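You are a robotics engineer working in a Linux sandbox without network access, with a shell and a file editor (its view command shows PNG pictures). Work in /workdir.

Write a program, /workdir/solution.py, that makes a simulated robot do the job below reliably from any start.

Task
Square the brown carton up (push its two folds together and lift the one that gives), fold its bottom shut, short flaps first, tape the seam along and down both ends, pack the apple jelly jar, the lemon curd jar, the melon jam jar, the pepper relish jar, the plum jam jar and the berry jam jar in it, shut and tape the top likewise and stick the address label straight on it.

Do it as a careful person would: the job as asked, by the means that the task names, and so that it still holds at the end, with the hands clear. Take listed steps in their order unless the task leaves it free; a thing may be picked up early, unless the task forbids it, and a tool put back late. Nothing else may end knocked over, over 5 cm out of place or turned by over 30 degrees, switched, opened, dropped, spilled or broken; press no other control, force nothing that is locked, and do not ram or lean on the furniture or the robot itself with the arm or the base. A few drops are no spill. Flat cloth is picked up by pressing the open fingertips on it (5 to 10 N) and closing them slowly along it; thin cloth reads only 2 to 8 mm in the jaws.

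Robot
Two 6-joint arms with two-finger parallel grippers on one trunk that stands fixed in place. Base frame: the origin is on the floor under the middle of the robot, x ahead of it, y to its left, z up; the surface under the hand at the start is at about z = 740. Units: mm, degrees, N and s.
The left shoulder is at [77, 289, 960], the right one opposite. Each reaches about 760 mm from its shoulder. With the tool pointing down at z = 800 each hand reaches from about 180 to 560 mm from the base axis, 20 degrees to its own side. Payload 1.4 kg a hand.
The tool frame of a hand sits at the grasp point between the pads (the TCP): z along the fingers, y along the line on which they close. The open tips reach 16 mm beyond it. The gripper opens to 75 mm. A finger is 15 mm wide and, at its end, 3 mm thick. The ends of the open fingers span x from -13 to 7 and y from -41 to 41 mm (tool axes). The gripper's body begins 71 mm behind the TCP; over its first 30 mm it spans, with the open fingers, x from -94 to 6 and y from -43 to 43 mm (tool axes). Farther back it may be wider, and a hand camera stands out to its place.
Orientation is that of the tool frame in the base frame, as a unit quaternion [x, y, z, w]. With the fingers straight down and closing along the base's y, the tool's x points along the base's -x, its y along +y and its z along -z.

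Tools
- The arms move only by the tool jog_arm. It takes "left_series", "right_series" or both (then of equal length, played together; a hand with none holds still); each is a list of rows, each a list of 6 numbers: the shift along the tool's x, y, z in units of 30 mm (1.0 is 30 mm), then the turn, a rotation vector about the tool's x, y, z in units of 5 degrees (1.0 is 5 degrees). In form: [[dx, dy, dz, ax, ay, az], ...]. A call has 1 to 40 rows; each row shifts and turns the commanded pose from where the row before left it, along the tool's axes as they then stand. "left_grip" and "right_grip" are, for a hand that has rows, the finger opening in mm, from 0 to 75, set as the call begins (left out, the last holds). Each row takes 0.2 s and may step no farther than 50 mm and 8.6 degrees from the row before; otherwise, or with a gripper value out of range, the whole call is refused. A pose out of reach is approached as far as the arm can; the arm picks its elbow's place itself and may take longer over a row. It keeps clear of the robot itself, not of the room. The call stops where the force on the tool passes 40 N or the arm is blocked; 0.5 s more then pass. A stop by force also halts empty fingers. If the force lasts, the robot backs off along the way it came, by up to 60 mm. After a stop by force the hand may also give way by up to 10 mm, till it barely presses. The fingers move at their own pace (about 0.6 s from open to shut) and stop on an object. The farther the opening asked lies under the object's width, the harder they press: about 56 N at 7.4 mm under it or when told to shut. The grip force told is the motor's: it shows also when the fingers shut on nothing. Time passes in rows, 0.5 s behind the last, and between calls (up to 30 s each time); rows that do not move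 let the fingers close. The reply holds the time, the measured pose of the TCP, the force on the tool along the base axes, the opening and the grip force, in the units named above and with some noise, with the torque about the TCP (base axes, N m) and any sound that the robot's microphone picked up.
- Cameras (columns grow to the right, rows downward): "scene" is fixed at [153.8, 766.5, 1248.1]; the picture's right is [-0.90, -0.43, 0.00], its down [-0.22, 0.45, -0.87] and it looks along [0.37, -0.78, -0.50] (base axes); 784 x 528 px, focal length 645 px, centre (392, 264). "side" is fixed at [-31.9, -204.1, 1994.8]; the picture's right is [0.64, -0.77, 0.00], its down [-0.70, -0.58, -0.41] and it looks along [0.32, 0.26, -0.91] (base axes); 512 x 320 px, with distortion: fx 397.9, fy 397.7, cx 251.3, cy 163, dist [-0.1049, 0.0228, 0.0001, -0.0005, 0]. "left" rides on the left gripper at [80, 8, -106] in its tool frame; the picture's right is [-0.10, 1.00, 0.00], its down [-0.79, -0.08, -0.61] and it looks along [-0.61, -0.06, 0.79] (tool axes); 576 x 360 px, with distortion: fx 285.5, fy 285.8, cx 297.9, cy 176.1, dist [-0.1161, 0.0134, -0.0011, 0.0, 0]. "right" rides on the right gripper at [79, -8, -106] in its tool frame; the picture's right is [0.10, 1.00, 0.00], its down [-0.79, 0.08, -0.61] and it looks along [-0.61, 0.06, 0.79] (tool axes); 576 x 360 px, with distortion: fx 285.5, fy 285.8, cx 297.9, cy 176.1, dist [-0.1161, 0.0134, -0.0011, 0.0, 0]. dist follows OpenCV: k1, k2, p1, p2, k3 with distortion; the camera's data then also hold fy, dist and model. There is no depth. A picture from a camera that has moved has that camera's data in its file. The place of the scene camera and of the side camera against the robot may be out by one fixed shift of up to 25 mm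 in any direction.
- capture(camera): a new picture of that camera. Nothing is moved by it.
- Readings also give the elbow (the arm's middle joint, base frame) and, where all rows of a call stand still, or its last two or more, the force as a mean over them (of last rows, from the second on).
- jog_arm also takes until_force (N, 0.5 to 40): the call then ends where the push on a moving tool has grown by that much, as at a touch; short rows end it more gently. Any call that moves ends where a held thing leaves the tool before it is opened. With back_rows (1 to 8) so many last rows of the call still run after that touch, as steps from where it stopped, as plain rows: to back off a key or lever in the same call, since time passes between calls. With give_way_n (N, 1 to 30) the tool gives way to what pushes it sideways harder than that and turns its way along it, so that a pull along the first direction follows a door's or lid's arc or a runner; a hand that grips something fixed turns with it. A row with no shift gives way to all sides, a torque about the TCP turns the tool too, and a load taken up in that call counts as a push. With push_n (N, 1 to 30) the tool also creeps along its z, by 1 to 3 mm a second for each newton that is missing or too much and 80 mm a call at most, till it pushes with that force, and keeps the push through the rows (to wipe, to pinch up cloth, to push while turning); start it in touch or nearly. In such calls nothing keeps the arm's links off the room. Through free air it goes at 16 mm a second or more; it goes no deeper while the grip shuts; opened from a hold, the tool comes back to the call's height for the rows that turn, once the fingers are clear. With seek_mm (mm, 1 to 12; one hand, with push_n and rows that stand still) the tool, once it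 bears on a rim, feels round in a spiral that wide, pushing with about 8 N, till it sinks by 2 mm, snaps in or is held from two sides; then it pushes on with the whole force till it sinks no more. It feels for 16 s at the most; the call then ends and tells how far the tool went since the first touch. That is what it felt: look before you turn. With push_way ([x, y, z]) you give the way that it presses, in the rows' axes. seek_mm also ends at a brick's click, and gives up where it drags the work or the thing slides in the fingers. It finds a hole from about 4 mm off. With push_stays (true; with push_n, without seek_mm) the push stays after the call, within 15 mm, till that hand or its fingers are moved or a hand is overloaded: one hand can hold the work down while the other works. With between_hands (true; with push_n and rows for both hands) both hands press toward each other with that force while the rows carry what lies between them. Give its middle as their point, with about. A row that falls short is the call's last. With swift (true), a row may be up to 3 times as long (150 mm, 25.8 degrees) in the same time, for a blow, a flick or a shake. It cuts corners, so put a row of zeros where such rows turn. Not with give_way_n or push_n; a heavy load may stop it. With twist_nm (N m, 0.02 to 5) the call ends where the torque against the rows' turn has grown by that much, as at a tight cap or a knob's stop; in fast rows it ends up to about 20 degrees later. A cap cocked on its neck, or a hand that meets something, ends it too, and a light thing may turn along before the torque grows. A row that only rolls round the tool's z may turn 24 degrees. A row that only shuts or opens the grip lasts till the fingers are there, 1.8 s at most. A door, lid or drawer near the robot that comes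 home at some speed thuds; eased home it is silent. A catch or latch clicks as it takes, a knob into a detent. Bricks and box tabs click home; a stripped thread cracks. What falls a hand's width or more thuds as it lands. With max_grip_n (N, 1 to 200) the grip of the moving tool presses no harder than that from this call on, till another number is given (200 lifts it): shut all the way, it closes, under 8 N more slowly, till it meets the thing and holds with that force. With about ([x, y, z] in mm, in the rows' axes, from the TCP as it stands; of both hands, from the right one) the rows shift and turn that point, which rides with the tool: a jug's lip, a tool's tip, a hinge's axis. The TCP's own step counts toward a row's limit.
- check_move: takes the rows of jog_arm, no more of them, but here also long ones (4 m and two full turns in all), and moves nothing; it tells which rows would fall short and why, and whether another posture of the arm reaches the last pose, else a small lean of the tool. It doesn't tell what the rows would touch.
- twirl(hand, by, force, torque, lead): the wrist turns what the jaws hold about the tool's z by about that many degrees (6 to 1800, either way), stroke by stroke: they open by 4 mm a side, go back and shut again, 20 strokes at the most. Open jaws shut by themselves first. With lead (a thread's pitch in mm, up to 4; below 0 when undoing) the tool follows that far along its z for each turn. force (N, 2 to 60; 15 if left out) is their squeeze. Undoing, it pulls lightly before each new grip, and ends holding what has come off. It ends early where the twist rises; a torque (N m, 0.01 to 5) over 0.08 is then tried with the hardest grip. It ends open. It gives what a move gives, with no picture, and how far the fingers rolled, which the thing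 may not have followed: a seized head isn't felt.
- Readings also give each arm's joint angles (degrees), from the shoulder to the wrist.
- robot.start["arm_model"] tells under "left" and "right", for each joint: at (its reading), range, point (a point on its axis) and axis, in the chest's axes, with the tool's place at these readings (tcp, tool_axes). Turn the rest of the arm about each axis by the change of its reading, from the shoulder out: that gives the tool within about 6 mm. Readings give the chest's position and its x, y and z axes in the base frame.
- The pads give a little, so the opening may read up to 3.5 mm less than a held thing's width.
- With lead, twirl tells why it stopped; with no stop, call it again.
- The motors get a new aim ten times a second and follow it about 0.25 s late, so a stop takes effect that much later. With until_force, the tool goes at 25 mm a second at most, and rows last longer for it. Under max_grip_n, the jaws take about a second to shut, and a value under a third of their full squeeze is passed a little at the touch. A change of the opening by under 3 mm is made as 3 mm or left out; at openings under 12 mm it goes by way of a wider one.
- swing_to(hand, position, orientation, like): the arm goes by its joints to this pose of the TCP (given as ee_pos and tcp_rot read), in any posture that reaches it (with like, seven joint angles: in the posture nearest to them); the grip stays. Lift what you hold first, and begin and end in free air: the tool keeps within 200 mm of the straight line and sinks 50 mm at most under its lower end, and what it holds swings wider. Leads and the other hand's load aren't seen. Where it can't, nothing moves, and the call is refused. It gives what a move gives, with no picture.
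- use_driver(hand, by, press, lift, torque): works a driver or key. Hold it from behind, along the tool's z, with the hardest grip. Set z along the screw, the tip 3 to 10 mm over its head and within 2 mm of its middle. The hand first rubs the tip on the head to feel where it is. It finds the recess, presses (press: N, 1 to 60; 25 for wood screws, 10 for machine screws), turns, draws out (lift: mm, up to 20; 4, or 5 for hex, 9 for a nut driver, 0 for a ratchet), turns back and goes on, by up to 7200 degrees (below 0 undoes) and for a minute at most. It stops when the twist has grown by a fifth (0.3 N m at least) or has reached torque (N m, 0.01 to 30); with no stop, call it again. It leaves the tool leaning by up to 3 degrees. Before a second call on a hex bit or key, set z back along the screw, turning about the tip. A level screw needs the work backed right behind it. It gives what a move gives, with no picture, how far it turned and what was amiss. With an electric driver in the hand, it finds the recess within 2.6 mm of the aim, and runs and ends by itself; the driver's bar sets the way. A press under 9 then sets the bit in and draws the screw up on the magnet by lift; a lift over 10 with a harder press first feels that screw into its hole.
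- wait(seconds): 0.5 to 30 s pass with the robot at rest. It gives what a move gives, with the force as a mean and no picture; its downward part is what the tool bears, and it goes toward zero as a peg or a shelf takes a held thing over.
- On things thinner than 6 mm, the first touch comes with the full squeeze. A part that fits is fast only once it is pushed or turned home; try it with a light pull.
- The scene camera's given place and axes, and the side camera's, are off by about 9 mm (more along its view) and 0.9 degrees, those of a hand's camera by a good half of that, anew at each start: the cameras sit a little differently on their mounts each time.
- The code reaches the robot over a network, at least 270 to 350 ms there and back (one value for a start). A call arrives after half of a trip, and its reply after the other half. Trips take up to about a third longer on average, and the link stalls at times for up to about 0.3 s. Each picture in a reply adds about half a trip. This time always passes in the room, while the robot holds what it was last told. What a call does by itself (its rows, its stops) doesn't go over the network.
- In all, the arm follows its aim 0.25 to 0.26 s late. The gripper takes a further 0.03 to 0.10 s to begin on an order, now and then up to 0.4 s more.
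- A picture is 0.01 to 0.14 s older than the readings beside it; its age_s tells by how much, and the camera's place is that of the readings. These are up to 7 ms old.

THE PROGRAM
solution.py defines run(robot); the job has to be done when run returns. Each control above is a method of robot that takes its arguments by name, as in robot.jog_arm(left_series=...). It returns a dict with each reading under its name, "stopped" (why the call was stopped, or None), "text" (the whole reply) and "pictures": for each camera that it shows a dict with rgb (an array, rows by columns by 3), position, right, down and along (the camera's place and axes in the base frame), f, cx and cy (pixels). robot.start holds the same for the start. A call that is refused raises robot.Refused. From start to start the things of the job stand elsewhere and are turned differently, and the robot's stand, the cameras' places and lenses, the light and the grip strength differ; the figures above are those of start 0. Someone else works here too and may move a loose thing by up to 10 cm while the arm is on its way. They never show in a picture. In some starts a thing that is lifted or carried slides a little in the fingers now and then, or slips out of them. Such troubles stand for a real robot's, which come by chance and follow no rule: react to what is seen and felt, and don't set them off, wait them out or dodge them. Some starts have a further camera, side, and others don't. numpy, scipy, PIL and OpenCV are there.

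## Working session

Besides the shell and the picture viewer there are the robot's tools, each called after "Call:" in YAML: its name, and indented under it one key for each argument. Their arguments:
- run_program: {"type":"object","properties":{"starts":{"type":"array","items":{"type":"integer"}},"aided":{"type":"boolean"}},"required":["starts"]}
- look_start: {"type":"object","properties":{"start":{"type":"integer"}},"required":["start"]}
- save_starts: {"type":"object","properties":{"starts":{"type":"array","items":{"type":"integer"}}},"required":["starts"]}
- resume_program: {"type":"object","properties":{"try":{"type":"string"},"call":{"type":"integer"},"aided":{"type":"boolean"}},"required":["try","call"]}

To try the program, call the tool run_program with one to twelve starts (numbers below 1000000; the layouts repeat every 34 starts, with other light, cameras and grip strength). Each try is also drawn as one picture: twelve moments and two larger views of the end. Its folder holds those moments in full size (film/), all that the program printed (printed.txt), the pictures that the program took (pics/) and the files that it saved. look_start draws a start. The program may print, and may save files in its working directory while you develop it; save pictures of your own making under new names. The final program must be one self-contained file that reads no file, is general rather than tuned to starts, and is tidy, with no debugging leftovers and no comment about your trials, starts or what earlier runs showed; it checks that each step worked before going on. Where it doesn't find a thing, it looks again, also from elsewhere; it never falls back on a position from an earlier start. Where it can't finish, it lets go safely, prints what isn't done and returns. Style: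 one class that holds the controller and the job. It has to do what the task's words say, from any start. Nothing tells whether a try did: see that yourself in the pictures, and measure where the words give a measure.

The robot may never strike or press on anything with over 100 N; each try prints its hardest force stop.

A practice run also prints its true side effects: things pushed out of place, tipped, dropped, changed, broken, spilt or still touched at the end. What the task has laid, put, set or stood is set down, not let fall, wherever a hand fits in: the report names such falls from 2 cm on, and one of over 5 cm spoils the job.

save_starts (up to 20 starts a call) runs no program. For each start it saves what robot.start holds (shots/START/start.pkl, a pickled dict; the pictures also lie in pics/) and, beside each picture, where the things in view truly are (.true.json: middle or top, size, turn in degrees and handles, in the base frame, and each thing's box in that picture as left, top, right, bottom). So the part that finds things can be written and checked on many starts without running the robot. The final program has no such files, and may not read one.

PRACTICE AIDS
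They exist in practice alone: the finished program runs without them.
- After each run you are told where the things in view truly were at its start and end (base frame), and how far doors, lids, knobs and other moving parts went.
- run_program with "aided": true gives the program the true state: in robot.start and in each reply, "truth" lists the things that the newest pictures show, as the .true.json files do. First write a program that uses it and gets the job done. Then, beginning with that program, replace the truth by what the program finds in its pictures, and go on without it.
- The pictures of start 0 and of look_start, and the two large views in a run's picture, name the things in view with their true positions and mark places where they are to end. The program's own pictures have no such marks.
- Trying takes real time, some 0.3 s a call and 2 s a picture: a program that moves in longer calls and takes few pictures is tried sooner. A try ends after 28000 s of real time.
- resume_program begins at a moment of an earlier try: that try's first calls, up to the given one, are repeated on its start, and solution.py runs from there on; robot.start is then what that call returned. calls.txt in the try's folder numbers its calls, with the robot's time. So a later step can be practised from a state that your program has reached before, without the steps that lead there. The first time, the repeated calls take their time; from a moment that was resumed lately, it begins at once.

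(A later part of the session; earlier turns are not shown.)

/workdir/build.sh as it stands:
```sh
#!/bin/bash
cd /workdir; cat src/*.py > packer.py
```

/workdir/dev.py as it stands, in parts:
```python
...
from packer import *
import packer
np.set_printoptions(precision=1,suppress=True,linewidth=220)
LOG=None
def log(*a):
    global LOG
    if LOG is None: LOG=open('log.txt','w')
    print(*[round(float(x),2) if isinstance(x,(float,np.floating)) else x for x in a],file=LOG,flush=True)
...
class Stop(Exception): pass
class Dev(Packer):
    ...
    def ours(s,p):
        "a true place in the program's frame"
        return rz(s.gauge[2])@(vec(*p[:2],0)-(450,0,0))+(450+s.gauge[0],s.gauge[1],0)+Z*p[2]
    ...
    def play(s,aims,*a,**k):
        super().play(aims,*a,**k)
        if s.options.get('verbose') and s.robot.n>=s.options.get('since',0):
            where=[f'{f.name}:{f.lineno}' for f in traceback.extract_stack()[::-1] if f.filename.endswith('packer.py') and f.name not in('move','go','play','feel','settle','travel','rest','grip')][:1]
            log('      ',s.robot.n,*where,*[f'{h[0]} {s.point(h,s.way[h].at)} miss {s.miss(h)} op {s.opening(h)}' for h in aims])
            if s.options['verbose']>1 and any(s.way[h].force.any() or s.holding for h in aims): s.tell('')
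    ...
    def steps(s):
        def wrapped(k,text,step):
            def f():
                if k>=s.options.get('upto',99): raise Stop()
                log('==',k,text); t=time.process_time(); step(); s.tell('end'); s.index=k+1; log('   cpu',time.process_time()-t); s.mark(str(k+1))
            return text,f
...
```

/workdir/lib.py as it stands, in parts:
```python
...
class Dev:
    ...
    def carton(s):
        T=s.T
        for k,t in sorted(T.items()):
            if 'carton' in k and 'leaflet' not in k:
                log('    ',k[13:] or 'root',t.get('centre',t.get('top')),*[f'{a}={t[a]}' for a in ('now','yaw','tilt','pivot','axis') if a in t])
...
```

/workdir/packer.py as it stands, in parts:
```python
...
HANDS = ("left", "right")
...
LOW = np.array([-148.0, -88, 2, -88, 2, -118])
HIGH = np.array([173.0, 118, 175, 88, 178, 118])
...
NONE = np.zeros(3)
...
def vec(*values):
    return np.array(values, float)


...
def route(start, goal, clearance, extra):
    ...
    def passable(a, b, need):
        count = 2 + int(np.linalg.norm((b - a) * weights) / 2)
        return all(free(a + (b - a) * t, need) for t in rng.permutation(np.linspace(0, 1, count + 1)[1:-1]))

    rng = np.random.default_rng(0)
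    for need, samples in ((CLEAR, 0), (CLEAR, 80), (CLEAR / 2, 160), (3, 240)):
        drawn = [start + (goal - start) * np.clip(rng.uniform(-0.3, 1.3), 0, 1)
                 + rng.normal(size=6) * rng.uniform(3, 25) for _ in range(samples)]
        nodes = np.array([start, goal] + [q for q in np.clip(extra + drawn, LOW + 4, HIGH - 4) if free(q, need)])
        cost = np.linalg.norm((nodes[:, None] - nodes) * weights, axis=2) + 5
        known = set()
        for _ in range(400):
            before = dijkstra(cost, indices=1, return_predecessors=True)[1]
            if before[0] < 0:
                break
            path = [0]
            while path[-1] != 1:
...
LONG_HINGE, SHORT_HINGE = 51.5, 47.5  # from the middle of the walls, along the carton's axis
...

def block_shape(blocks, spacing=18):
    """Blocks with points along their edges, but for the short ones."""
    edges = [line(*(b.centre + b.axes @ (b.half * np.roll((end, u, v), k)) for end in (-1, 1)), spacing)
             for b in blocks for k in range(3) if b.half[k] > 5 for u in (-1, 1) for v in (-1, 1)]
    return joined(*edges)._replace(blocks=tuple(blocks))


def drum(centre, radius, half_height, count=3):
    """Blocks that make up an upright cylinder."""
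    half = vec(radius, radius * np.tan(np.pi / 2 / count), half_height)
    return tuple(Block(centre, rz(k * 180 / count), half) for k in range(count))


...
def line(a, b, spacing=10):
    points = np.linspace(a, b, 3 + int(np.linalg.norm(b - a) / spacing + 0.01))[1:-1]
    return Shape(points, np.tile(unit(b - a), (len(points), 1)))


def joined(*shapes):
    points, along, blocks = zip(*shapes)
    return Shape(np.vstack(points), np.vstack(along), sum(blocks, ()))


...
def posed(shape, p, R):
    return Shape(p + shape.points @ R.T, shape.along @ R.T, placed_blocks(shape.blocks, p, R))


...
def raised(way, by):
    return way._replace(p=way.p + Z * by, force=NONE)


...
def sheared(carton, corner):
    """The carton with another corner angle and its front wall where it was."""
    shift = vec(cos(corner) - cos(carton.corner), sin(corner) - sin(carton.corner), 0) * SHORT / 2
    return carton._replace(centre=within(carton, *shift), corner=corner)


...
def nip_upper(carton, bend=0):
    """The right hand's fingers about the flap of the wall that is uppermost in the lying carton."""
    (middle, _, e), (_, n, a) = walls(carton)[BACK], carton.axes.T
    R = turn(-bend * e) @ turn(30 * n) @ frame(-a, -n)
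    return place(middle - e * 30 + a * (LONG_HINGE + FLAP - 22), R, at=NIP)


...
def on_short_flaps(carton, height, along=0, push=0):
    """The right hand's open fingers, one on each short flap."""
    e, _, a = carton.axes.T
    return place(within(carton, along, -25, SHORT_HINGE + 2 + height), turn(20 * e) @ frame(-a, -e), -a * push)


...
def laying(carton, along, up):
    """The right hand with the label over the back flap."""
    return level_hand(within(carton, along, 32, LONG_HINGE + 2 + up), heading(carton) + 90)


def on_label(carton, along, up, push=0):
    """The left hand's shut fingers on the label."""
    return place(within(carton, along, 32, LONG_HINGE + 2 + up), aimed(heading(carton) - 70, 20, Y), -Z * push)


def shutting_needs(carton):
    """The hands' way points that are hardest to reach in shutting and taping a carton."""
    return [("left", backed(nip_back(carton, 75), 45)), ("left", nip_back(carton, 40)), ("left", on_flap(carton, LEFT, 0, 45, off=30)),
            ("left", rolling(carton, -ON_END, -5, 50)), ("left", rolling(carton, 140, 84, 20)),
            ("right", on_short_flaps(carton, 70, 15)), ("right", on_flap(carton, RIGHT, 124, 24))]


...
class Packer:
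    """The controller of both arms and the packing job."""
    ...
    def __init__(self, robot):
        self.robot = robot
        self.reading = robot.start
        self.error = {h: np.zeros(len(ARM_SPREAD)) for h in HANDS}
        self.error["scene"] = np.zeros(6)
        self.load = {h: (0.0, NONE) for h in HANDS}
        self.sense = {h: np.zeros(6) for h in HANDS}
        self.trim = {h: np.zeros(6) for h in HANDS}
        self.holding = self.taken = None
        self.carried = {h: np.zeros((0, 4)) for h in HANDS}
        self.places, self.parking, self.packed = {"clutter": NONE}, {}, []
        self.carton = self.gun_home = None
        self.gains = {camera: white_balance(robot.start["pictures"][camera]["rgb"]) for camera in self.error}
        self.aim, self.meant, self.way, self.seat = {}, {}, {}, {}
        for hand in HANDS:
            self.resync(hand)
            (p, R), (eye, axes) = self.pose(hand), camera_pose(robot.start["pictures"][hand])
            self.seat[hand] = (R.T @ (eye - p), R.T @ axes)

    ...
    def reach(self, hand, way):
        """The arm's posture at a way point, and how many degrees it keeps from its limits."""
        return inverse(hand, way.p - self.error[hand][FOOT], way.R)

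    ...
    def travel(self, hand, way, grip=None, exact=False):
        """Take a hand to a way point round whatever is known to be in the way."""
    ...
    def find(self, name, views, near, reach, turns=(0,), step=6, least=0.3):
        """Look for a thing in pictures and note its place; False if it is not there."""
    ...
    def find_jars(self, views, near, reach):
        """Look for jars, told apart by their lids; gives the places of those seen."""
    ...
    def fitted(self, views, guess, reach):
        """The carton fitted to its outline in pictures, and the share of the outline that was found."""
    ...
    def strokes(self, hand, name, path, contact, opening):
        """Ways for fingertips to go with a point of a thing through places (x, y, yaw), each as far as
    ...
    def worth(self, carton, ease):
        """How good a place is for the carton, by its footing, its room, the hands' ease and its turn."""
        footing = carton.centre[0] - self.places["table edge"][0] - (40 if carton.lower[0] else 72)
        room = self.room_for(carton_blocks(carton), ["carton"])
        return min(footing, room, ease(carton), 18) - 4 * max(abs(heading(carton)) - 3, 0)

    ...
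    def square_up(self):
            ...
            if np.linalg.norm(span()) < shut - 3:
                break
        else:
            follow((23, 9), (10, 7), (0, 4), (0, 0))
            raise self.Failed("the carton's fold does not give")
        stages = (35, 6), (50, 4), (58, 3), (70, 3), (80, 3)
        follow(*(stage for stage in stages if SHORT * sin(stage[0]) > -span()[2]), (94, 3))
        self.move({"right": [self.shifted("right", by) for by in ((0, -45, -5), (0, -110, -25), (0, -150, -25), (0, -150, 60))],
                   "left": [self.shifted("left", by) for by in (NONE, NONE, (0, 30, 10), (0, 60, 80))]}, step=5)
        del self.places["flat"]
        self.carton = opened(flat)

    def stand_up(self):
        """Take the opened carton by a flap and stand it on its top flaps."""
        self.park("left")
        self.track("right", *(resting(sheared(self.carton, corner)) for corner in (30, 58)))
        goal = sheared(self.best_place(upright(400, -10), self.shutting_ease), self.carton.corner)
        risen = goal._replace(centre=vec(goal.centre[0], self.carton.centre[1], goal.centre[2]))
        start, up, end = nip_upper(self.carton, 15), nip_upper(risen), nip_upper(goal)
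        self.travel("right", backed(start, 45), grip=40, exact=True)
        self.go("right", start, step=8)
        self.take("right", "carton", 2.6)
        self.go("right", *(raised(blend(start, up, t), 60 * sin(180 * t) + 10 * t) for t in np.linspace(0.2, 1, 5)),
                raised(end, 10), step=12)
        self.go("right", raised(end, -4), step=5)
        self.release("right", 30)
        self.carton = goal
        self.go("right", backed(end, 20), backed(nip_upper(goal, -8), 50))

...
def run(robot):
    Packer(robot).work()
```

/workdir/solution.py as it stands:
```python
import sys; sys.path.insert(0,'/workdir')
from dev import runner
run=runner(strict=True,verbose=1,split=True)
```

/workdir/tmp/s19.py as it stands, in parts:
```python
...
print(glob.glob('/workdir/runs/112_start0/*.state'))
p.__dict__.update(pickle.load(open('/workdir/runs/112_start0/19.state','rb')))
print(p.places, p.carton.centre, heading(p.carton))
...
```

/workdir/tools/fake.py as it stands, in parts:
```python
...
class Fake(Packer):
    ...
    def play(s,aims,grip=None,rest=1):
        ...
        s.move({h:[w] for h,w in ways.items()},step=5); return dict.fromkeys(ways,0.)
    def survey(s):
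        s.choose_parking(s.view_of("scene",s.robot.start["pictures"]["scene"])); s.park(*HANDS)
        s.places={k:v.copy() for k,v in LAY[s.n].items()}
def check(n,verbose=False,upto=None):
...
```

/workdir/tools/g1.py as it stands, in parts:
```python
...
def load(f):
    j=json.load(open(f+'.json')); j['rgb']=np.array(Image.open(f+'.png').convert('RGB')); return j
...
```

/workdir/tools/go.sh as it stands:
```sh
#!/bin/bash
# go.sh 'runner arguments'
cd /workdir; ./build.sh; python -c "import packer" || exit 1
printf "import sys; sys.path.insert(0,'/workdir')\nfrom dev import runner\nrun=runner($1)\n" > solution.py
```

```bash
cd /workdir; sed -n '1830p;1767p;1764p;1544p;1547p;1752p;1727p' packer.py | cut -c1-170; python tools/fake.py -v u8 18 | cut -c1-220; cat tmp/fakeA.txt tmp/fakeB.txt | cut -c1-230 | grep -v "^cpu" | awk '/^[0-9]+$/{n=$0; next} n>21{print n, $0}'
```

```text
        self.go(hand, over(way, 0.6), way, step=10, exact=True)
        self.go(hand, raised(way, 25), step=10)
        sunk = self.feel({hand: at_fold(hand, flat, -8, 0, press=3) for hand in HANDS})
        self.move({"right": [self.shifted("right", by) for by in ((0, -45, -5), (0, -110, -25), (0, -150, -25), (0, -150, 60))],
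        self.travel("right", backed(start, 45), grip=40, exact=True)
        self.go("right", *(raised(blend(start, up, t), 60 * sin(180 * t) + 10 * t) for t in np.linspace(0.2, 1, 5)),
        self.go("right", on_short_flaps(carton, 20), on_short_flaps(carton, 105, 15))
18
cpu 32 calls 184 rows 1859 pics 26
   find the things: cpu 0 calls 2 {} 
   move the jars aside: cpu 6 calls 77 {} 
   square the carton up: cpu 6 calls 24 {} carton [510.  91. 796.]
   stand the carton up: cpu 8 calls 10 {'reach': (-37, ['stand_up:1767'])} carton [423. -64. 866.]
   lay the tape gun ready: cpu 3 calls 14 {} carton [423. -64. 866.]
   fold the bottom's right flap: cpu 7 calls 16 {} carton [459. -17. 866.]
   fold the bottom's left flap: cpu 1 calls 14 {} carton [459. -17. 866.]
   fold the bottom's long flaps: cpu 1 calls 27 {'reach': (-3, ['fold_front_flap:1830', 'fold_long_flaps:1850'])} carton [459. -17. 866.]
24    stand the carton up: cpu 8 calls 10 {'reach': (-37, ['stand_up:1767'])} 
24    fold the bottom's long flaps: cpu 2 calls 27 {'reach': (-8, ['fold_front_flap:1830', 'fold_long_flaps:1850'])} 
24    set the carton upright: cpu 19 calls 20 {'reach': (1, ['travel:1166', 'inspect:1252'])} 
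```

```bash
cd /workdir; cat tmp/fakeA.txt tmp/fakeB.txt | cut -c1-230 | grep -v "^cpu" | awk '/^[0-9]+$/{n=$0; next} n>24{print n, $0}'; pgrep -f fake.py; python - <<'E'
import sys
sys.path.insert(0,'tools'); from sub import *
sub('62','footing = carton.centre[0] -','footing = sheared(carton, 90).centre[0] -')
sub('39','("right", on_short_flaps(carton, 70, 15))','("right", on_short_flaps(carton, 105, 15))')
sub('65','''        risen = goal._replace(centre=vec(goal.centre[0], self.carton.centre[1], goal.centre[2]))
        start, up, end = nip_upper(self.carton, 15), nip_upper(risen), nip_upper(goal)
''','''        start, end = nip_upper(self.carton, 15), nip_upper(goal)
        ups = [end._replace(p=end.p + Y * aside) for aside in np.linspace(self.carton.centre[1] - goal.centre[1], 0, 7)]
        up = max(ups, key=lambda way: min(self.reach("right", raised(way, 10))[1], 8))
''')
sub('65','(NONE, NONE, (0, 30, 10), (0, 60, 80))','(NONE, NONE, (0, 14, 12), (0, 25, 90))')
sub('30','np.clip(extra + drawn, LOW + 4, HIGH - 4)','np.clip(extra + drawn, LOW + (4, 4, 22, 4, 4, 4), HIGH - 4)')
sub('60','''        for hand in HANDS:
            self.travel(hand, raised(strokes[hand][0], 45)''','''        for hand in sorted(HANDS, key=lambda h: -np.linalg.norm(self.way[h].p - self.parking[h].p)):
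            self.travel(hand, raised(strokes[hand][0], 45)''')
sub('39','along, 32, LONG_HINGE + 2 + up), heading','along, 26, LONG_HINGE + 2 + up), heading')
sub('39','along, 32, LONG_HINGE + 2 + up), aimed','along, 28, LONG_HINGE + 2 + up), aimed')
E
./build.sh; cat > tmp/prof.py <<'E'
import sys,cProfile,pstats; sys.path.insert(0,'/workdir/tools'); sys.path.insert(0,'/workdir')
from fake import *
cProfile.run('check(18)','/tmp/p'); pstats.Stats('/tmp/p').sort_stats('tottime').print_stats(22)
E
python tmp/prof.py | cut -c1-150 | grep -v "^$" | head -40
```

```text
27    stand the carton up: cpu 9 calls 10 {'reach': (2, ['stand_up:1767'])} 
15205
15208
18
cpu 109 calls 507 rows 5555 pics 70
Fri Dec 25 06:22:21 2026    /tmp/p
         50167716 function calls (49550486 primitive calls) in 151.008 seconds
   Ordered by: internal time
   List reduced from 539 to 22 due to restriction <22>
   ncalls  tottime  percall  cumtime  percall filename:lineno(function)
  1140478   12.938    0.000   12.938    0.000 {method 'reduce' of 'numpy.ufunc' objects}
   107582    8.449    0.000   23.896    0.000 /workdir/packer.py:145(inverse)
   878220    6.168    0.000   25.859    0.000 /workdir/packer.py:378(<genexpr>)
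  2599398    5.526    0.000    5.526    0.000 {built-in method numpy.array}
  1335156    5.265    0.000    5.265    0.000 /workdir/packer.py:57(cos)
    43010    4.862    0.000   13.355    0.000 /workdir/packer.py:258(block_gap)
  1335130    4.593    0.000    4.593    0.000 /workdir/packer.py:61(sin)
   292740    4.027    0.000   34.659    0.000 /workdir/packer.py:400(line)
    55320    3.541    0.000    8.367    0.000 /workdir/packer.py:125(chain)
   566480    2.460    0.000    2.460    0.000 /workdir/packer.py:65(atan)
    10177    2.233    0.000    6.253    0.001 /workdir/packer.py:341(carton_blocks)
  2723959    1.903    0.000    1.903    0.000 {built-in method numpy.asanyarray}
   343123    1.783    0.000    6.878    0.000 /workdir/packer.py:48(unit)
  1513220    1.766    0.000    1.766    0.000 {method 'reshape' of 'numpy.ndarray' objects}
     3705    1.660    0.000   63.405    0.017 /workdir/packer.py:376(block_shape)
```

```bash
cd /workdir; python - <<'E'
import sys
sys.path.insert(0,'tools'); from sub import *
cut('33','def block_shape(','def drum(','''@lru_cache(maxsize=None)
def box_edges(half, spacing):
    """Points along the edges of a box about the origin, but for the short ones."""
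    return joined(*(line(*(half * np.roll((end, u, v), k) for end in (-1, 1)), spacing)
                    for k in range(3) if half[k] > 5 for u in (-1, 1) for v in (-1, 1)))


def block_shape(blocks, spacing=18):
    return joined(*(posed(box_edges(tuple(b.half), spacing), b.centre, b.axes) for b in blocks))._replace(blocks=tuple(blocks))


''')
E
./build.sh; cat tmp/fakeA.txt tmp/fakeB.txt | cut -c1-230 | grep -v "^cpu" | awk '/^[0-9]+$/{n=$0; next} n>24{print n, $0}'; pgrep -f fake.py;  python tools/fake.py 20; sed -n '/^def rectified/,$p' src/36_vision.py | head -230
```

```text
28    square the carton up: cpu 6 calls 24 {'label': (1, ['square_up:1727'])} 
27    stand the carton up: cpu 9 calls 10 {'reach': (2, ['stand_up:1767'])} 
29    make room for the label: cpu 10 calls 17 {'arms': (-11, ['travel:1166', 'slide:1517'])} 
15205
15208
20
cpu 47 calls 485 rows 5522 pics 66
   square the carton up: cpu 5 calls 24 {'gun': (-1, ['square_up:1734'])} 
   stand the carton up: cpu 4 calls 10 {'reach': (-4, ['travel:1170', 'stand_up:1769'])} 
   put the tape gun back: cpu 1 calls 13 {'leaflet': (0, ['set_down:1489', 'put_gun:1879'])} 
def rectified(picture, gains):
    f, centre = float(picture["f"]), vec(picture["cx"], picture["cy"])
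    rgb = np.clip(picture["rgb"] * gains, 0, 255).round().astype(np.uint8, order="C")
    if picture.get("dist") is not None:
        lens, plain = (vec([f, 0, centre[0]], [0, fy, centre[1]], [0, 0, 1]) for fy in (picture.get("fy", f), f))
        maps = cv2.initUndistortRectifyMap(lens, vec(*picture["dist"]), None, plain, rgb.shape[1::-1], cv2.CV_32FC1)
        rgb = cv2.remap(rgb, *maps, cv2.INTER_CUBIC, borderMode=cv2.BORDER_REPLICATE)
    return rgb, f, centre


def camera_pose(picture):
    axes = np.column_stack([picture[name] for name in ("right", "down", "along")])
    return vec(*picture["position"]), Rotation.from_matrix(axes).as_matrix()


def project(view, points):
    local = ((points - view.p).reshape(-1, 3) @ view.R).reshape(np.shape(points))
    return local[..., :2] / np.maximum(local[..., 2:], 1.0) * view.f + view.centre


def sample(image, pixels):
    spots = np.clip(pixels, -9, 9999).reshape(-1, pixels.shape[-2], 2).astype(np.float32)
    values = cv2.remap(image, spots, None, cv2.INTER_LINEAR, borderMode=cv2.BORDER_REPLICATE)
    return values.reshape(pixels.shape[:-1] + image.shape[2:])


def visible(view, points):
    """Which points lie in the picture and are not hidden by an arm."""
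    pixels = project(view, points)
    inside = ((pixels > 4) & (pixels < np.array(view.rgb.shape[1::-1]) - 5)).all(1)
    rays, to = unit(points - view.p), view.arms[:, :3] - view.p
    depth = rays @ to.T
    hidden = ((to * to).sum(1) - depth ** 2 < view.arms[:, 3] ** 2) & (depth > 0)
    return inside & ~(hidden & (depth < np.linalg.norm(points - view.p, axis=1)[:, None])).any(1)


def ramp(value, low, high):
    return np.clip((value - low) / (high - low), 0, 1).astype(np.float32)


def log_colours(rgb):
    return np.moveaxis(np.log(cv2.GaussianBlur(rgb.astype(np.float32), (0, 0), 0.8) + 6), 2, 0)


# Tones tell for each pixel, from 0 to 1, how much it looks like the inside of an outline.

def card_tone(rgb):
    r, g, b = log_colours(rgb)
    return ramp(r - g + (g - b) / 2, 0.12, 0.32)


def lit_card_tone(rgb):
    return card_tone(rgb) * ramp(rgb[..., 0] - rgb[..., 2].astype(float), 20, 40)


def pale_tone(rgb):
    colours = log_colours(rgb)
    return ramp(colours.max(0) - colours.min(0), 0.6, 0.3)


def white_tone(rgb):
    darkest = log_colours(rgb).min(0)
    return ramp(darkest - ndimage.maximum_filter(darkest, 31), -0.42, -0.22) * ramp(darkest, 4.2, 4.6)


def red_tone(rgb):
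    r, g, b = log_colours(rgb)
    return ramp(r - g - np.maximum(g - b, 0), 0.08, 0.3)


def green_tone(rgb):
    r, g, b = log_colours(rgb)
    return ramp(g - (2 * r + b) / 3, 0.04, 0.1)


def tone_at(view, tone, pixels):
    if tone not in view.tones:
        view.tones[tone] = np.uint8(tone(view.rgb) * 255)
    return sample(view.tones[tone], pixels) / np.float32(255)


def outline(shape, view):
    """The points of a shape that make its outline in a view, and their outward directions."""
    if not shape.blocks:
        index, outward = np.arange(len(shape.points)), np.cross(shape.along, Z)
        return index, outward
    index = np.tile(np.arange(len(shape.points)), 2)
    outward = np.cross(shape.along, unit(shape.points - view.p))
    outward = np.vstack([outward, -outward]) / (np.linalg.norm(outward, axis=1)[index, None] + 1e-6)
    for by, wanted in ((0.4, False), (-2.5, True), (3, False), (7, False)):
        keep = hits(view.p, shape.points[index] + by * outward, shape.blocks) == wanted
        index, outward = index[keep], outward[keep]
    return index, outward


def search(views, tone, shape, pivot, reach, step, turns=(0,)):
    """How well a shape's outline fits the pictures at each shift and turn about a pivot: the share
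    of it that has the right tones on its two sides, and the x, y and turn for each of these."""
    xs, ys = (np.arange(-r, r + step / 2, step) for r in np.broadcast_to(reach, 2))
    shifts = np.stack(np.meshgrid(xs, ys, [0], indexing="ij"), -1).reshape(-1, 1, 3)
    score, count = np.zeros((2, len(turns), len(shifts)))
    for view in views:
        index, outward = outline(shape, view)
        thin = slice(None, None, 1 + len(index) // 60)
        points, outward = shape.points[index][thin], outward[thin]
        rows, columns = np.mgrid[:view.rgb.shape[0]:6, :view.rgb.shape[1]:6]
        rays = np.column_stack([np.column_stack([columns.ravel(), rows.ravel()]) - view.centre, np.full(rows.size, view.f)])
        clear = visible(view, view.p + unit(rays) @ view.R.T * np.linalg.norm(pivot - view.p))
        clear = np.pad(clear.reshape(rows.shape)[1:-1, 1:-1], 1).astype(np.float32)
        for k, angle in enumerate(turns if len(points) else ()):
            inner, outer = (project(view, (points + outward * by - pivot) @ rz(angle).T + pivot + shifts)
                            for by in (-0.7 * step - 1, 0.7 * step + 1))
            seen = np.minimum(sample(clear, inner / 6), sample(clear, outer / 6))
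            score[k] += (seen * tone_at(view, tone, inner) * (1 - tone_at(view, tone, outer))).mean(1)
            count[k] += seen.mean(1)
    places = np.stack(np.meshgrid(turns, xs, ys, indexing="ij"), -1)[..., [1, 2, 0]]
    return (score / (count + 0.15 * len(views) ** 0.5)).reshape(places.shape[:3]), places


def peaks(score, places, count):
    """The best places of a search that are not next to a better one, with their scores."""
    tops = (score == ndimage.maximum_filter(score, 5)) & (score > 0)
    order = np.argsort(-score[tops])[:count]
    return list(zip(places[tops][order], score[tops][order]))


def snap(view, tone, shape, reach):
    """Find the edges near a shape's outline: the points' numbers, the edge's pixel and normal for
    each of them, and how many points were looked for."""
    index, outward = outline(shape, view)
    keep = visible(view, shape.points[index])
    index, outward = index[keep], outward[keep]
    if not len(index):
        return index, np.zeros((0, 2)), np.zeros((0, 2)), 0
    points = shape.points[index]
    pixels = project(view, points)
    normals = unit((project(view, points + shape.along[index]) - pixels)[:, ::-1] * (1, -1) + 1e-9)
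    normals *= np.sign(((project(view, points + outward) - pixels) * normals).sum(1))[:, None]
    steps = np.arange(-reach - 4, reach + 4.1, 0.5)
    across = pixels[:, None] + steps[:, None] * normals[:, None]
    inside = ndimage.uniform_filter1d(tone_at(view, tone, across), 5, axis=1)
    colour = np.mean([sample(view.rgb, across + normals[:, None, ::-1] * (by, -by)) for by in (-1, 0, 1)], axis=0)
    colour = ndimage.gaussian_filter1d(np.sqrt(colour + 4), 1.2, axis=1)
    slope = np.linalg.norm(colour[:, 10:-6] - colour[:, 6:-10], axis=2)
    gate = np.maximum(inside[:, 3:-13] - inside[:, 13:-3], 0)
    crest = slope == ndimage.maximum_filter1d(slope, 3, axis=1)
    best = (crest * gate * np.sqrt(slope) * np.exp(-(steps[8:-8] / reach) ** 2 / 2))[:, 1:-1].argmax(1) + 1
    rows = np.arange(len(index))
    a, b, c = (slope[rows, best + k] for k in (-1, 0, 1))
    offset = steps[8:-8][best] + np.clip((a - c) / np.minimum(a - 2 * b + c, -1e-6), -1, 1) / 4
    found = (gate[rows, best] > 0.3) & crest[rows, best]
    return index[found], (pixels + offset[:, None] * normals)[found], normals[found], len(index)


def misfit(view, points, edges):
    """By how many pixels the points of a shape miss the edges that were found for them."""
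    index, pixels, normals, _ = edges
    return ((project(view, points[index]) - pixels) * normals).sum(1)


def finger_shift(views, edges):
    """How many pixels a finger lies from where its edges are expected in all pictures of its hand."""
    slopes = np.array([np.gradient(cv2.GaussianBlur(np.sqrt(view.rgb.astype(np.float32)), (0, 0), 0.8), axis=(1, 0))
                       for view in views])
    across = [np.tensordot(unit((b - a)[::-1] * (1, -1)), slopes, (0, 1)) for a, b in edges]
    strengths = [np.median(np.linalg.norm(slope, axis=-1), axis=0).astype(np.float32) for slope in across]
    best = np.zeros(2)
    for steps in (np.arange(-30, 31), np.arange(-1.5, 1.6, 0.125)):
        shifts = best + vec(*product(steps, steps))
        best = shifts[np.prod([sample(strength, np.linspace(a, b, 20) + shifts[:, None]).mean(1)
                               for strength, (a, b) in zip(strengths, edges)], axis=0).argmax()]
    return best


def colours_at(views, points):
    return np.vstack([sample(view.rgb, project(view, points))[visible(view, points)] for view in views])


def slits_to_the_left(views, flat):
    """The flat carton's place, or that turned by half, whichever has the dark slits where they belong."""
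    def lightness(turned):
        slits = placed(FLAT_SLITS, *turned).points
        shades = [colours_at(views, slits + rz(turned[2]) @ Y * by) for by in range(-4, 5)]
        return min(shade.mean() for shade in shades) / max(shade.mean() for shade in shades) if all(map(len, shades)) else 0.85
    return min((flat, flat + (0, 0, 180)), key=lightness)


def adjust(misses, values, mean, spread, scale, rounds=2):
    """The values that make the misses small, with little heed to those far beyond scale, and
    that keep within their spread of their mean."""
    free = np.flatnonzero(spread)
    values = np.array(values, float)
    for _ in range(rounds):
        now = misses(values)
        slopes = np.array([(misses(values + 0.01 * spread[k] * (np.arange(len(values)) == k)) - now) * 100
                           for k in free]).T
        away, step = (values - mean)[free] / spread[free], np.zeros(len(free))
        for tolerance in (3 * scale, 2 * scale, scale, scale, scale):
            weighted = slopes.T / (tolerance ** 2 + (now + slopes @ step) ** 2)
            step = -np.linalg.solve(weighted @ slopes + np.eye(len(free)), weighted @ now + away)
        values[free] += step * spread[free]
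    return values


def fit(views, tone, model, values, spread, reaches=(10, 6, 4, 3), slack=1.0):
    """Fit a shape, made by model from values, to the edges in pictures, each of which may be
    `slack` pixels out. Gives the values and the share of the outline that was found."""
    count = len(values)
    mean = values = np.r_[values, np.zeros(2 * len(views))]
    spread = np.r_[spread, np.full(2 * len(views), slack)]
    shape_for = lru_cache(32)(lambda *v: model(vec(*v)))
    for reach in reaches:
        shape, shifts = shape_for(*values[:count]), values[count:].reshape(-1, 2)
        edges = [snap(view._replace(centre=view.centre + shift), tone, shape, reach) for view, shift in zip(views, shifts)]

        def misses(values):
            points = shape_for(*values[:count]).points
            return np.concatenate([misfit(view._replace(centre=view.centre + shift), points, found) / 2
                                   for view, shift, found in zip(views, values[count:].reshape(-1, 2), edges)])
        values = adjust(misses, values, mean, spread, max(reach / 10, 0.4), rounds=1)
    return values[:count], (np.abs(misses(values)) < 0.9).sum() / (sum(e[3] for e in edges) + 5)
```

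```bash
cd /workdir; pkill -f fake.py; df -h /workdir | tail -1; free -g | head -2; du -sh runs; python - <<'E'
s=open('dev.py').read()
s=s.replace("""    def survey(s):""","""        if s.packed and t:
            J={k[:3]:R.T@(s.ours(vec(*s.robot.F[k+' jar']['centre']))-c) for k in s.packed if k+' jar' in s.robot.F}
            if J: log('   J',*[f'{k}{np.round(v*(1,-1,-1) if R[2,2]<0 else v)}' for k,v in J.items()])
    def survey(s):""",1)
s=s.replace("""        super().play(aims,*a,**k)
""","""        if time.time()-T0>s.options.get('limit',4500): log('TIME LIMIT'); raise Stop()
        super().play(aims,*a,**k)
""",1)
s=s.replace("LOG=None\n","LOG=None; T0=time.time()\n",1)
s=s.replace("log('   cpu',time.process_time()-t)","log('   cpu',time.process_time()-t,'wall',round(time.time()-T0))")
open('dev.py','w').write(s)
E
head -3 dev.py; sed -i '1a import os; os.environ.setdefault("OMP_NUM_THREADS","1"); os.environ.setdefault("OPENBLAS_NUM_THREADS","1")' dev.py; sed -i 's/^import packer$/import packer; cv2.setNumThreads(1)/' dev.py; tools/go.sh "verbose=1,limit=3900"; python -c "import dev"
```

```text
/dev/vda        252G  3.7G   78G   5% /
               total        used        free      shared  buff/cache   available
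Mem:               3           0           3           0           0           3
2.0G	runs
"""Development harness: logs, compares with the truth (aided runs), saves states and views."""
import sys,glob,pickle,os,time,traceback; sys.path.insert(0,'/workdir')
from packer import *
```

```bash
cd /workdir; free -m; ls runs/082_start0 runs/084_start0; cat > tmp/mem.py <<'E'
import sys,resource,pickle; sys.path.insert(0,'/workdir')
from packer import *
def m(t): print(t,resource.getrusage(0).ru_maxrss//1024)
m('import')
d=pickle.load(open('/workdir/runs/112_start0/track971.pkl','rb')); v=d['views']
p=Packer.__new__(Packer); p.__dict__.update(pickle.load(open('/workdir/runs/112_start0/19.state','rb')))
p.find_jars(v,(500,-50),340); m('jars')
p.find("label", v, vec(640, -150, 0), (200, 180), np.arange(-40,41,8), 8); m('label')
p.fitted(v,p.carton,120); m('carton')
E
python tmp/mem.py
```

```text
               total        used        free      shared  buff/cache   available
Mem:            3984         366        3478          13         363        3618
Swap:              0           0           0
runs/082_start0:
calls.txt
film
film.png
log.txt
pics
printed.txt
solution.py
survey.pkl
surveyed.state

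runs/084_start0:
1.state
2.state
3.state
calls.txt
film
film.png
log.txt
pics
printed.txt
solution.py
track242.pkl
import 92
jars 195
label 195
carton 195
```

Call:
run_program:
  starts: [1,2,3,5,7,10,12,17,18,20,21,26]
  aided: true

```text
start 1: the program ran to its end; ended at 608 s after 256 calls; force stops 0; side effects: none; picture: runs/114_start1/film.png
truly, at the start (base frame, mm): brown carton middle [318.0, 240.0, 742.0], turned -76.0 degrees; apple jelly jar middle [271.0, -78.0, 761.0], turned 135.0 degrees; brown carton inside top [275.0, 229.0, 818.0], turned -76.0 degrees; lemon curd jar middle [234.0, -165.0, 761.0], turned 95.0 degrees; melon jam jar middle [406.0, -80.0, 761.0], turned -168.0 degrees; pepper relish jar middle [310.0, -166.0, 761.0], turned -105.0 degrees; plum jam jar middle [559.0, 16.0, 761.0], turned 46.0 degrees; berry jam jar middle [439.0, -164.0, 761.0], turned 150.0 degrees; address label middle [557.0, -164.0, 815.0], turned -83.0 degrees; brown carton back wall middle [354.0, 95.0, 751.0], turned to 178.0 degrees (shut 90.0, open 0.0); brown carton back bottom flap middle [268.0, 73.0, 751.0], turned to 0.0 degrees (shut 90.0, open 0.0); brown carton right wall middle [362.0, 65.0, 744.0], turned to 2.0 degrees (shut 90.0, open 0.0); brown carton right bottom flap middle [279.0, 45.0, 744.0], turned to -0.0 degrees (shut 90.0, open 0.0); brown carton back top flap middle [441.0, 116.0, 751.0], turned to 0.0 degrees (shut 90.0, open 0.0); brown carton front bottom flap middle [232.0, 218.0, 742.0], turned to 0.0 degrees (shut 90.0, open 0.0); brown carton left wall middle [311.0, 269.0, 748.0], turned to 2.0 degrees (shut 90.0, open 0.0)
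truly, at the end (base frame, mm): brown carton middle [318.0, 240.0, 742.0], turned -76.0 degrees; apple jelly jar middle [277.0, -575.0, 761.0], turned -35.0 degrees; brown carton inside top [275.0, 229.0, 818.0], turned -76.0 degrees; lemon curd jar middle [443.0, -413.0, 761.0], turned -6.0 degrees; melon jam jar middle [278.0, -492.0, 761.0], turned -178.0 degrees; pepper relish jar middle [362.0, -492.0, 761.0], turned 155.0 degrees; plum jam jar middle [559.0, 16.0, 761.0], turned 46.0 degrees; berry jam jar middle [360.0, -409.0, 761.0], turned 110.0 degrees; address label middle [557.0, -164.0, 815.0], turned -83.0 degrees; red tape gun middle [412.0, 450.0, 769.0], turned 6.0 degrees; brown carton left top flap middle [393.0, 290.0, 748.0], turned to 0.0 degrees (shut 90.0, open 0.0); brown carton left wall middle [311.0, 269.0, 748.0], turned to 2.0 degrees (shut 90.0, open 0.0); brown carton front top flap middle [404.0, 262.0, 742.0], turned to 0.0 degrees (shut 90.0, open 0.0); brown carton left bottom flap middle [228.0, 249.0, 748.0], turned to 0.0 degrees (shut 90.0, open 0.0); brown carton front bottom flap middle [232.0, 218.0, 742.0], turned to 0.0 degrees (shut 90.0, open 0.0); label feeder middle [582.0, -160.0, 777.0], turned -83.0 degrees
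truly, parts that move: brown carton back wall turns from 90 (shut) to 0 (open) degrees: 178 at the start, 178 to 178 on the way, 178 at the end; brown carton back bottom flap turns from 90 (shut) to 0 (open) degrees: 0 at the start, 0 to 0 on the way, 0 at the end; brown carton right wall turns from 90 (shut) to 0 (open) degrees: 2 at the start, 2 to 2 on the way, 2 at the end; brown carton right bottom flap turns from 90 (shut) to 0 (open) degrees: -0 at the start, -0 to -0 on the way, -0 at the end; brown carton back top flap turns from 90 (shut) to 0 (open) degrees: 0 at the start, 0 to 0 on the way, 0 at the end; brown carton front bottom flap turns from 90 (shut) to 0 (open) degrees: 0 at the start, 0 to 0 on the way, 0 at the end; brown carton left wall turns from 90 (shut) to 0 (open) degrees: 2 at the start, 2 to 2 on the way, 2 at the end; brown carton left top flap turns from 90 (shut) to 0 (open) degrees: 0 at the start, 0 to 0 on the way, 0 at the end
Stopped: the plum jam does not stay in its place. Not done: move the jars aside; square the carton up; stand the carton up; lay the tape gun ready; fold the bottom's right flap; fold the bottom's left flap; fold the bottom's long flaps; tack the bottom; tape the bottom; tip the carton over; set the carton upright; pack the jars; fold the top's right flap; fold the top's left flap; fold the top's long flaps; tack the top; tape the top; put the tape gun back; make room for the label; stick the label on; draw the hands back.

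start 2: the program ran to its end; ended at 958 s after 366 calls; force stops 0; side effects: none; picture: runs/114_start2/film.png
truly, at the start (base frame, mm): brown carton middle [463.0, 284.0, 742.0], turned -61.0 degrees; apple jelly jar middle [290.0, -42.0, 761.0], turned -61.0 degrees; brown carton inside top [424.0, 263.0, 818.0], turned -61.0 degrees; lemon curd jar middle [301.0, -149.0, 761.0], turned 42.0 degrees; melon jam jar middle [472.0, -33.0, 761.0], turned -143.0 degrees; pepper relish jar middle [400.0, -125.0, 761.0], turned -93.0 degrees; plum jam jar middle [585.0, 1.0, 761.0], turned -170.0 degrees; berry jam jar middle [480.0, -126.0, 761.0], turned 70.0 degrees; address label middle [600.0, -117.0, 815.0], turned -86.0 degrees; brown carton left bottom flap middle [374.0, 270.0, 748.0], turned to 0.0 degrees (shut 90.0, open 0.0); brown carton front bottom flap middle [386.0, 241.0, 742.0], turned to 0.0 degrees (shut 90.0, open 0.0); brown carton back bottom flap middle [458.0, 110.0, 751.0], turned to 0.0 degrees (shut 90.0, open 0.0); brown carton right bottom flap middle [476.0, 85.0, 744.0], turned to -0.0 degrees (shut 90.0, open 0.0); brown carton left wall middle [449.0, 310.0, 748.0], turned to 2.0 degrees (shut 90.0, open 0.0); brown carton back wall middle [536.0, 153.0, 751.0], turned to 178.0 degrees (shut 90.0, open 0.0); brown carton left top flap middle [523.0, 351.0, 748.0], turned to 0.0 degrees (shut 90.0, open 0.0)
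truly, at the end (base frame, mm): brown carton middle [333.0, -36.0, 866.0], turned -62.0 degrees; apple jelly jar middle [365.0, -488.0, 761.0], turned 19.0 degrees; brown carton inside top [401.0, -1.0, 911.0], turned -62.0 degrees; lemon curd jar middle [450.0, -407.0, 761.0], turned -49.0 degrees; melon jam jar middle [280.0, -488.0, 761.0], turned -143.0 degrees; pepper relish jar middle [282.0, -574.0, 761.0], turned -113.0 degrees; plum jam jar middle [280.0, -401.0, 761.0], turned -103.0 degrees; berry jam jar middle [367.0, -406.0, 761.0], turned 30.0 degrees; address label middle [600.0, -117.0, 815.0], turned -86.0 degrees; brown carton right wall middle [452.0, -98.0, 866.0], turned to 87.5 degrees (shut 90.0, open 0.0); brown carton front bottom flap middle [341.0, -32.0, 954.0], turned to 13.2 degrees (shut 90.0, open 0.0); brown carton right bottom flap middle [436.0, -64.0, 914.0], turned to 88.5 degrees (shut 90.0, open 0.0); brown carton left wall middle [353.0, 91.0, 866.0], turned to 87.5 degrees (shut 90.0, open 0.0); brown carton left bottom flap middle [369.0, 57.0, 915.0], turned to 87.6 degrees (shut 90.0, open 0.0); brown carton right top flap middle [451.0, -98.0, 782.0], turned to 1.1 degrees (shut 90.0, open 0.0); brown carton front top flap middle [333.0, -36.0, 778.0], turned to 0.5 degrees (shut 90.0, open 0.0)
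truly, parts that move: brown carton left bottom flap turns from 90 (shut) to 0 (open) degrees: 0 at the start, 0 to 136.6 on the way, 87.6 at the end; brown carton front bottom flap turns from 90 (shut) to 0 (open) degrees: 0 at the start, -1.1 to 31.2 on the way, 13.2 at the end; brown carton back bottom flap turns from 90 (shut) to 0 (open) degrees: 0 at the start, -11 to 76.2 on the way, 44.1 at the end; brown carton right bottom flap turns from 90 (shut) to 0 (open) degrees: -0 at the start, -0 to 124.6 on the way, 88.5 at the end; brown carton left wall turns from 90 (shut) to 0 (open) degrees: 2 at the start, 2 to 103.1 on the way, 87.5 at the end; brown carton back wall turns from 90 (shut) to 0 (open) degrees: 178 at the start, 76.9 to 178 on the way, 92.5 at the end; brown carton left top flap turns from 90 (shut) to 0 (open) degrees: 0 at the start, 0 to 0 on the way, 0 at the end; brown carton front top flap turns from 90 (shut) to 0 (open) degrees: 0 at the start, 0 to 0.5 on the way, 0.5 at the end
Stopped: the right hand cannot reach its place. Not done: fold the bottom's long flaps; tack the bottom; tape the bottom; tip the carton over; set the carton upright; pack the jars; fold the top's right flap; fold the top's left flap; fold the top's long flaps; tack the top; tape the top; put the tape gun back; make room for the label; stick the label on; draw the hands back.

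start 3: the program ran to its end; ended at 1130 s after 424 calls; force stops 0; side effects: none; picture: runs/114_start3/film.png
truly, at the start (base frame, mm): brown carton middle [420.0, 238.0, 742.0], turned -7.0 degrees; apple jelly jar middle [576.0, -96.0, 761.0], turned -23.0 degrees; brown carton inside top [415.0, 194.0, 818.0], turned -7.0 degrees; lemon curd jar middle [354.0, -177.0, 761.0], turned 51.0 degrees; melon jam jar middle [554.0, 24.0, 761.0], turned 117.0 degrees; pepper relish jar middle [457.0, -72.0, 761.0], turned -170.0 degrees; plum jam jar middle [640.0, 19.0, 761.0], turned -88.0 degrees; berry jam jar middle [377.0, 37.0, 761.0], turned 74.0 degrees; address label middle [664.0, -91.0, 815.0], turned -86.0 degrees; brown carton left bottom flap middle [381.0, 157.0, 748.0], turned to 0.0 degrees (shut 90.0, open 0.0); brown carton front bottom flap middle [410.0, 150.0, 742.0], turned to 0.0 degrees (shut 90.0, open 0.0); brown carton left wall middle [391.0, 242.0, 748.0], turned to 2.0 degrees (shut 90.0, open 0.0); brown carton left top flap middle [400.0, 326.0, 748.0], turned to 0.0 degrees (shut 90.0, open 0.0); brown carton front top flap middle [431.0, 326.0, 742.0], turned to 0.0 degrees (shut 90.0, open 0.0); brown carton back bottom flap middle [559.0, 133.0, 751.0], turned to 0.0 degrees (shut 90.0, open 0.0); brown carton back wall middle [569.0, 221.0, 751.0], turned to 178.0 degrees (shut 90.0, open 0.0)
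truly, at the end (base frame, mm): brown carton middle [308.0, -43.0, 866.0], turned -84.0 degrees; apple jelly jar middle [422.0, -411.0, 761.0], turned -103.0 degrees; brown carton inside top [384.0, -34.0, 911.0], turned -84.0 degrees; lemon curd jar middle [341.0, -663.0, 761.0], turned -40.0 degrees; melon jam jar middle [341.0, -491.0, 761.0], turned 36.0 degrees; pepper relish jar middle [428.0, -488.0, 761.0], turned -170.0 degrees; plum jam jar middle [338.0, -407.0, 761.0], turned -151.0 degrees; berry jam jar middle [341.0, -582.0, 761.0], turned -36.0 degrees; address label middle [664.0, -91.0, 815.0], turned -86.0 degrees; brown carton right wall middle [396.0, -144.0, 866.0], turned to 87.4 degrees (shut 90.0, open 0.0); brown carton right bottom flap middle [393.0, -105.0, 914.0], turned to 88.7 degrees (shut 90.0, open 0.0); brown carton front bottom flap middle [338.0, -39.0, 940.0], turned to 53.0 degrees (shut 90.0, open 0.0); brown carton right top flap middle [396.0, -143.0, 782.0], turned to 1.1 degrees (shut 90.0, open 0.0); brown carton back bottom flap middle [431.0, -35.0, 941.0], turned to 51.8 degrees (shut 90.0, open 0.0); brown carton back wall middle [461.0, -32.0, 866.0], turned to 92.6 degrees (shut 90.0, open 0.0); brown carton front top flap middle [308.0, -43.0, 778.0], turned to 0.9 degrees (shut 90.0, open 0.0)
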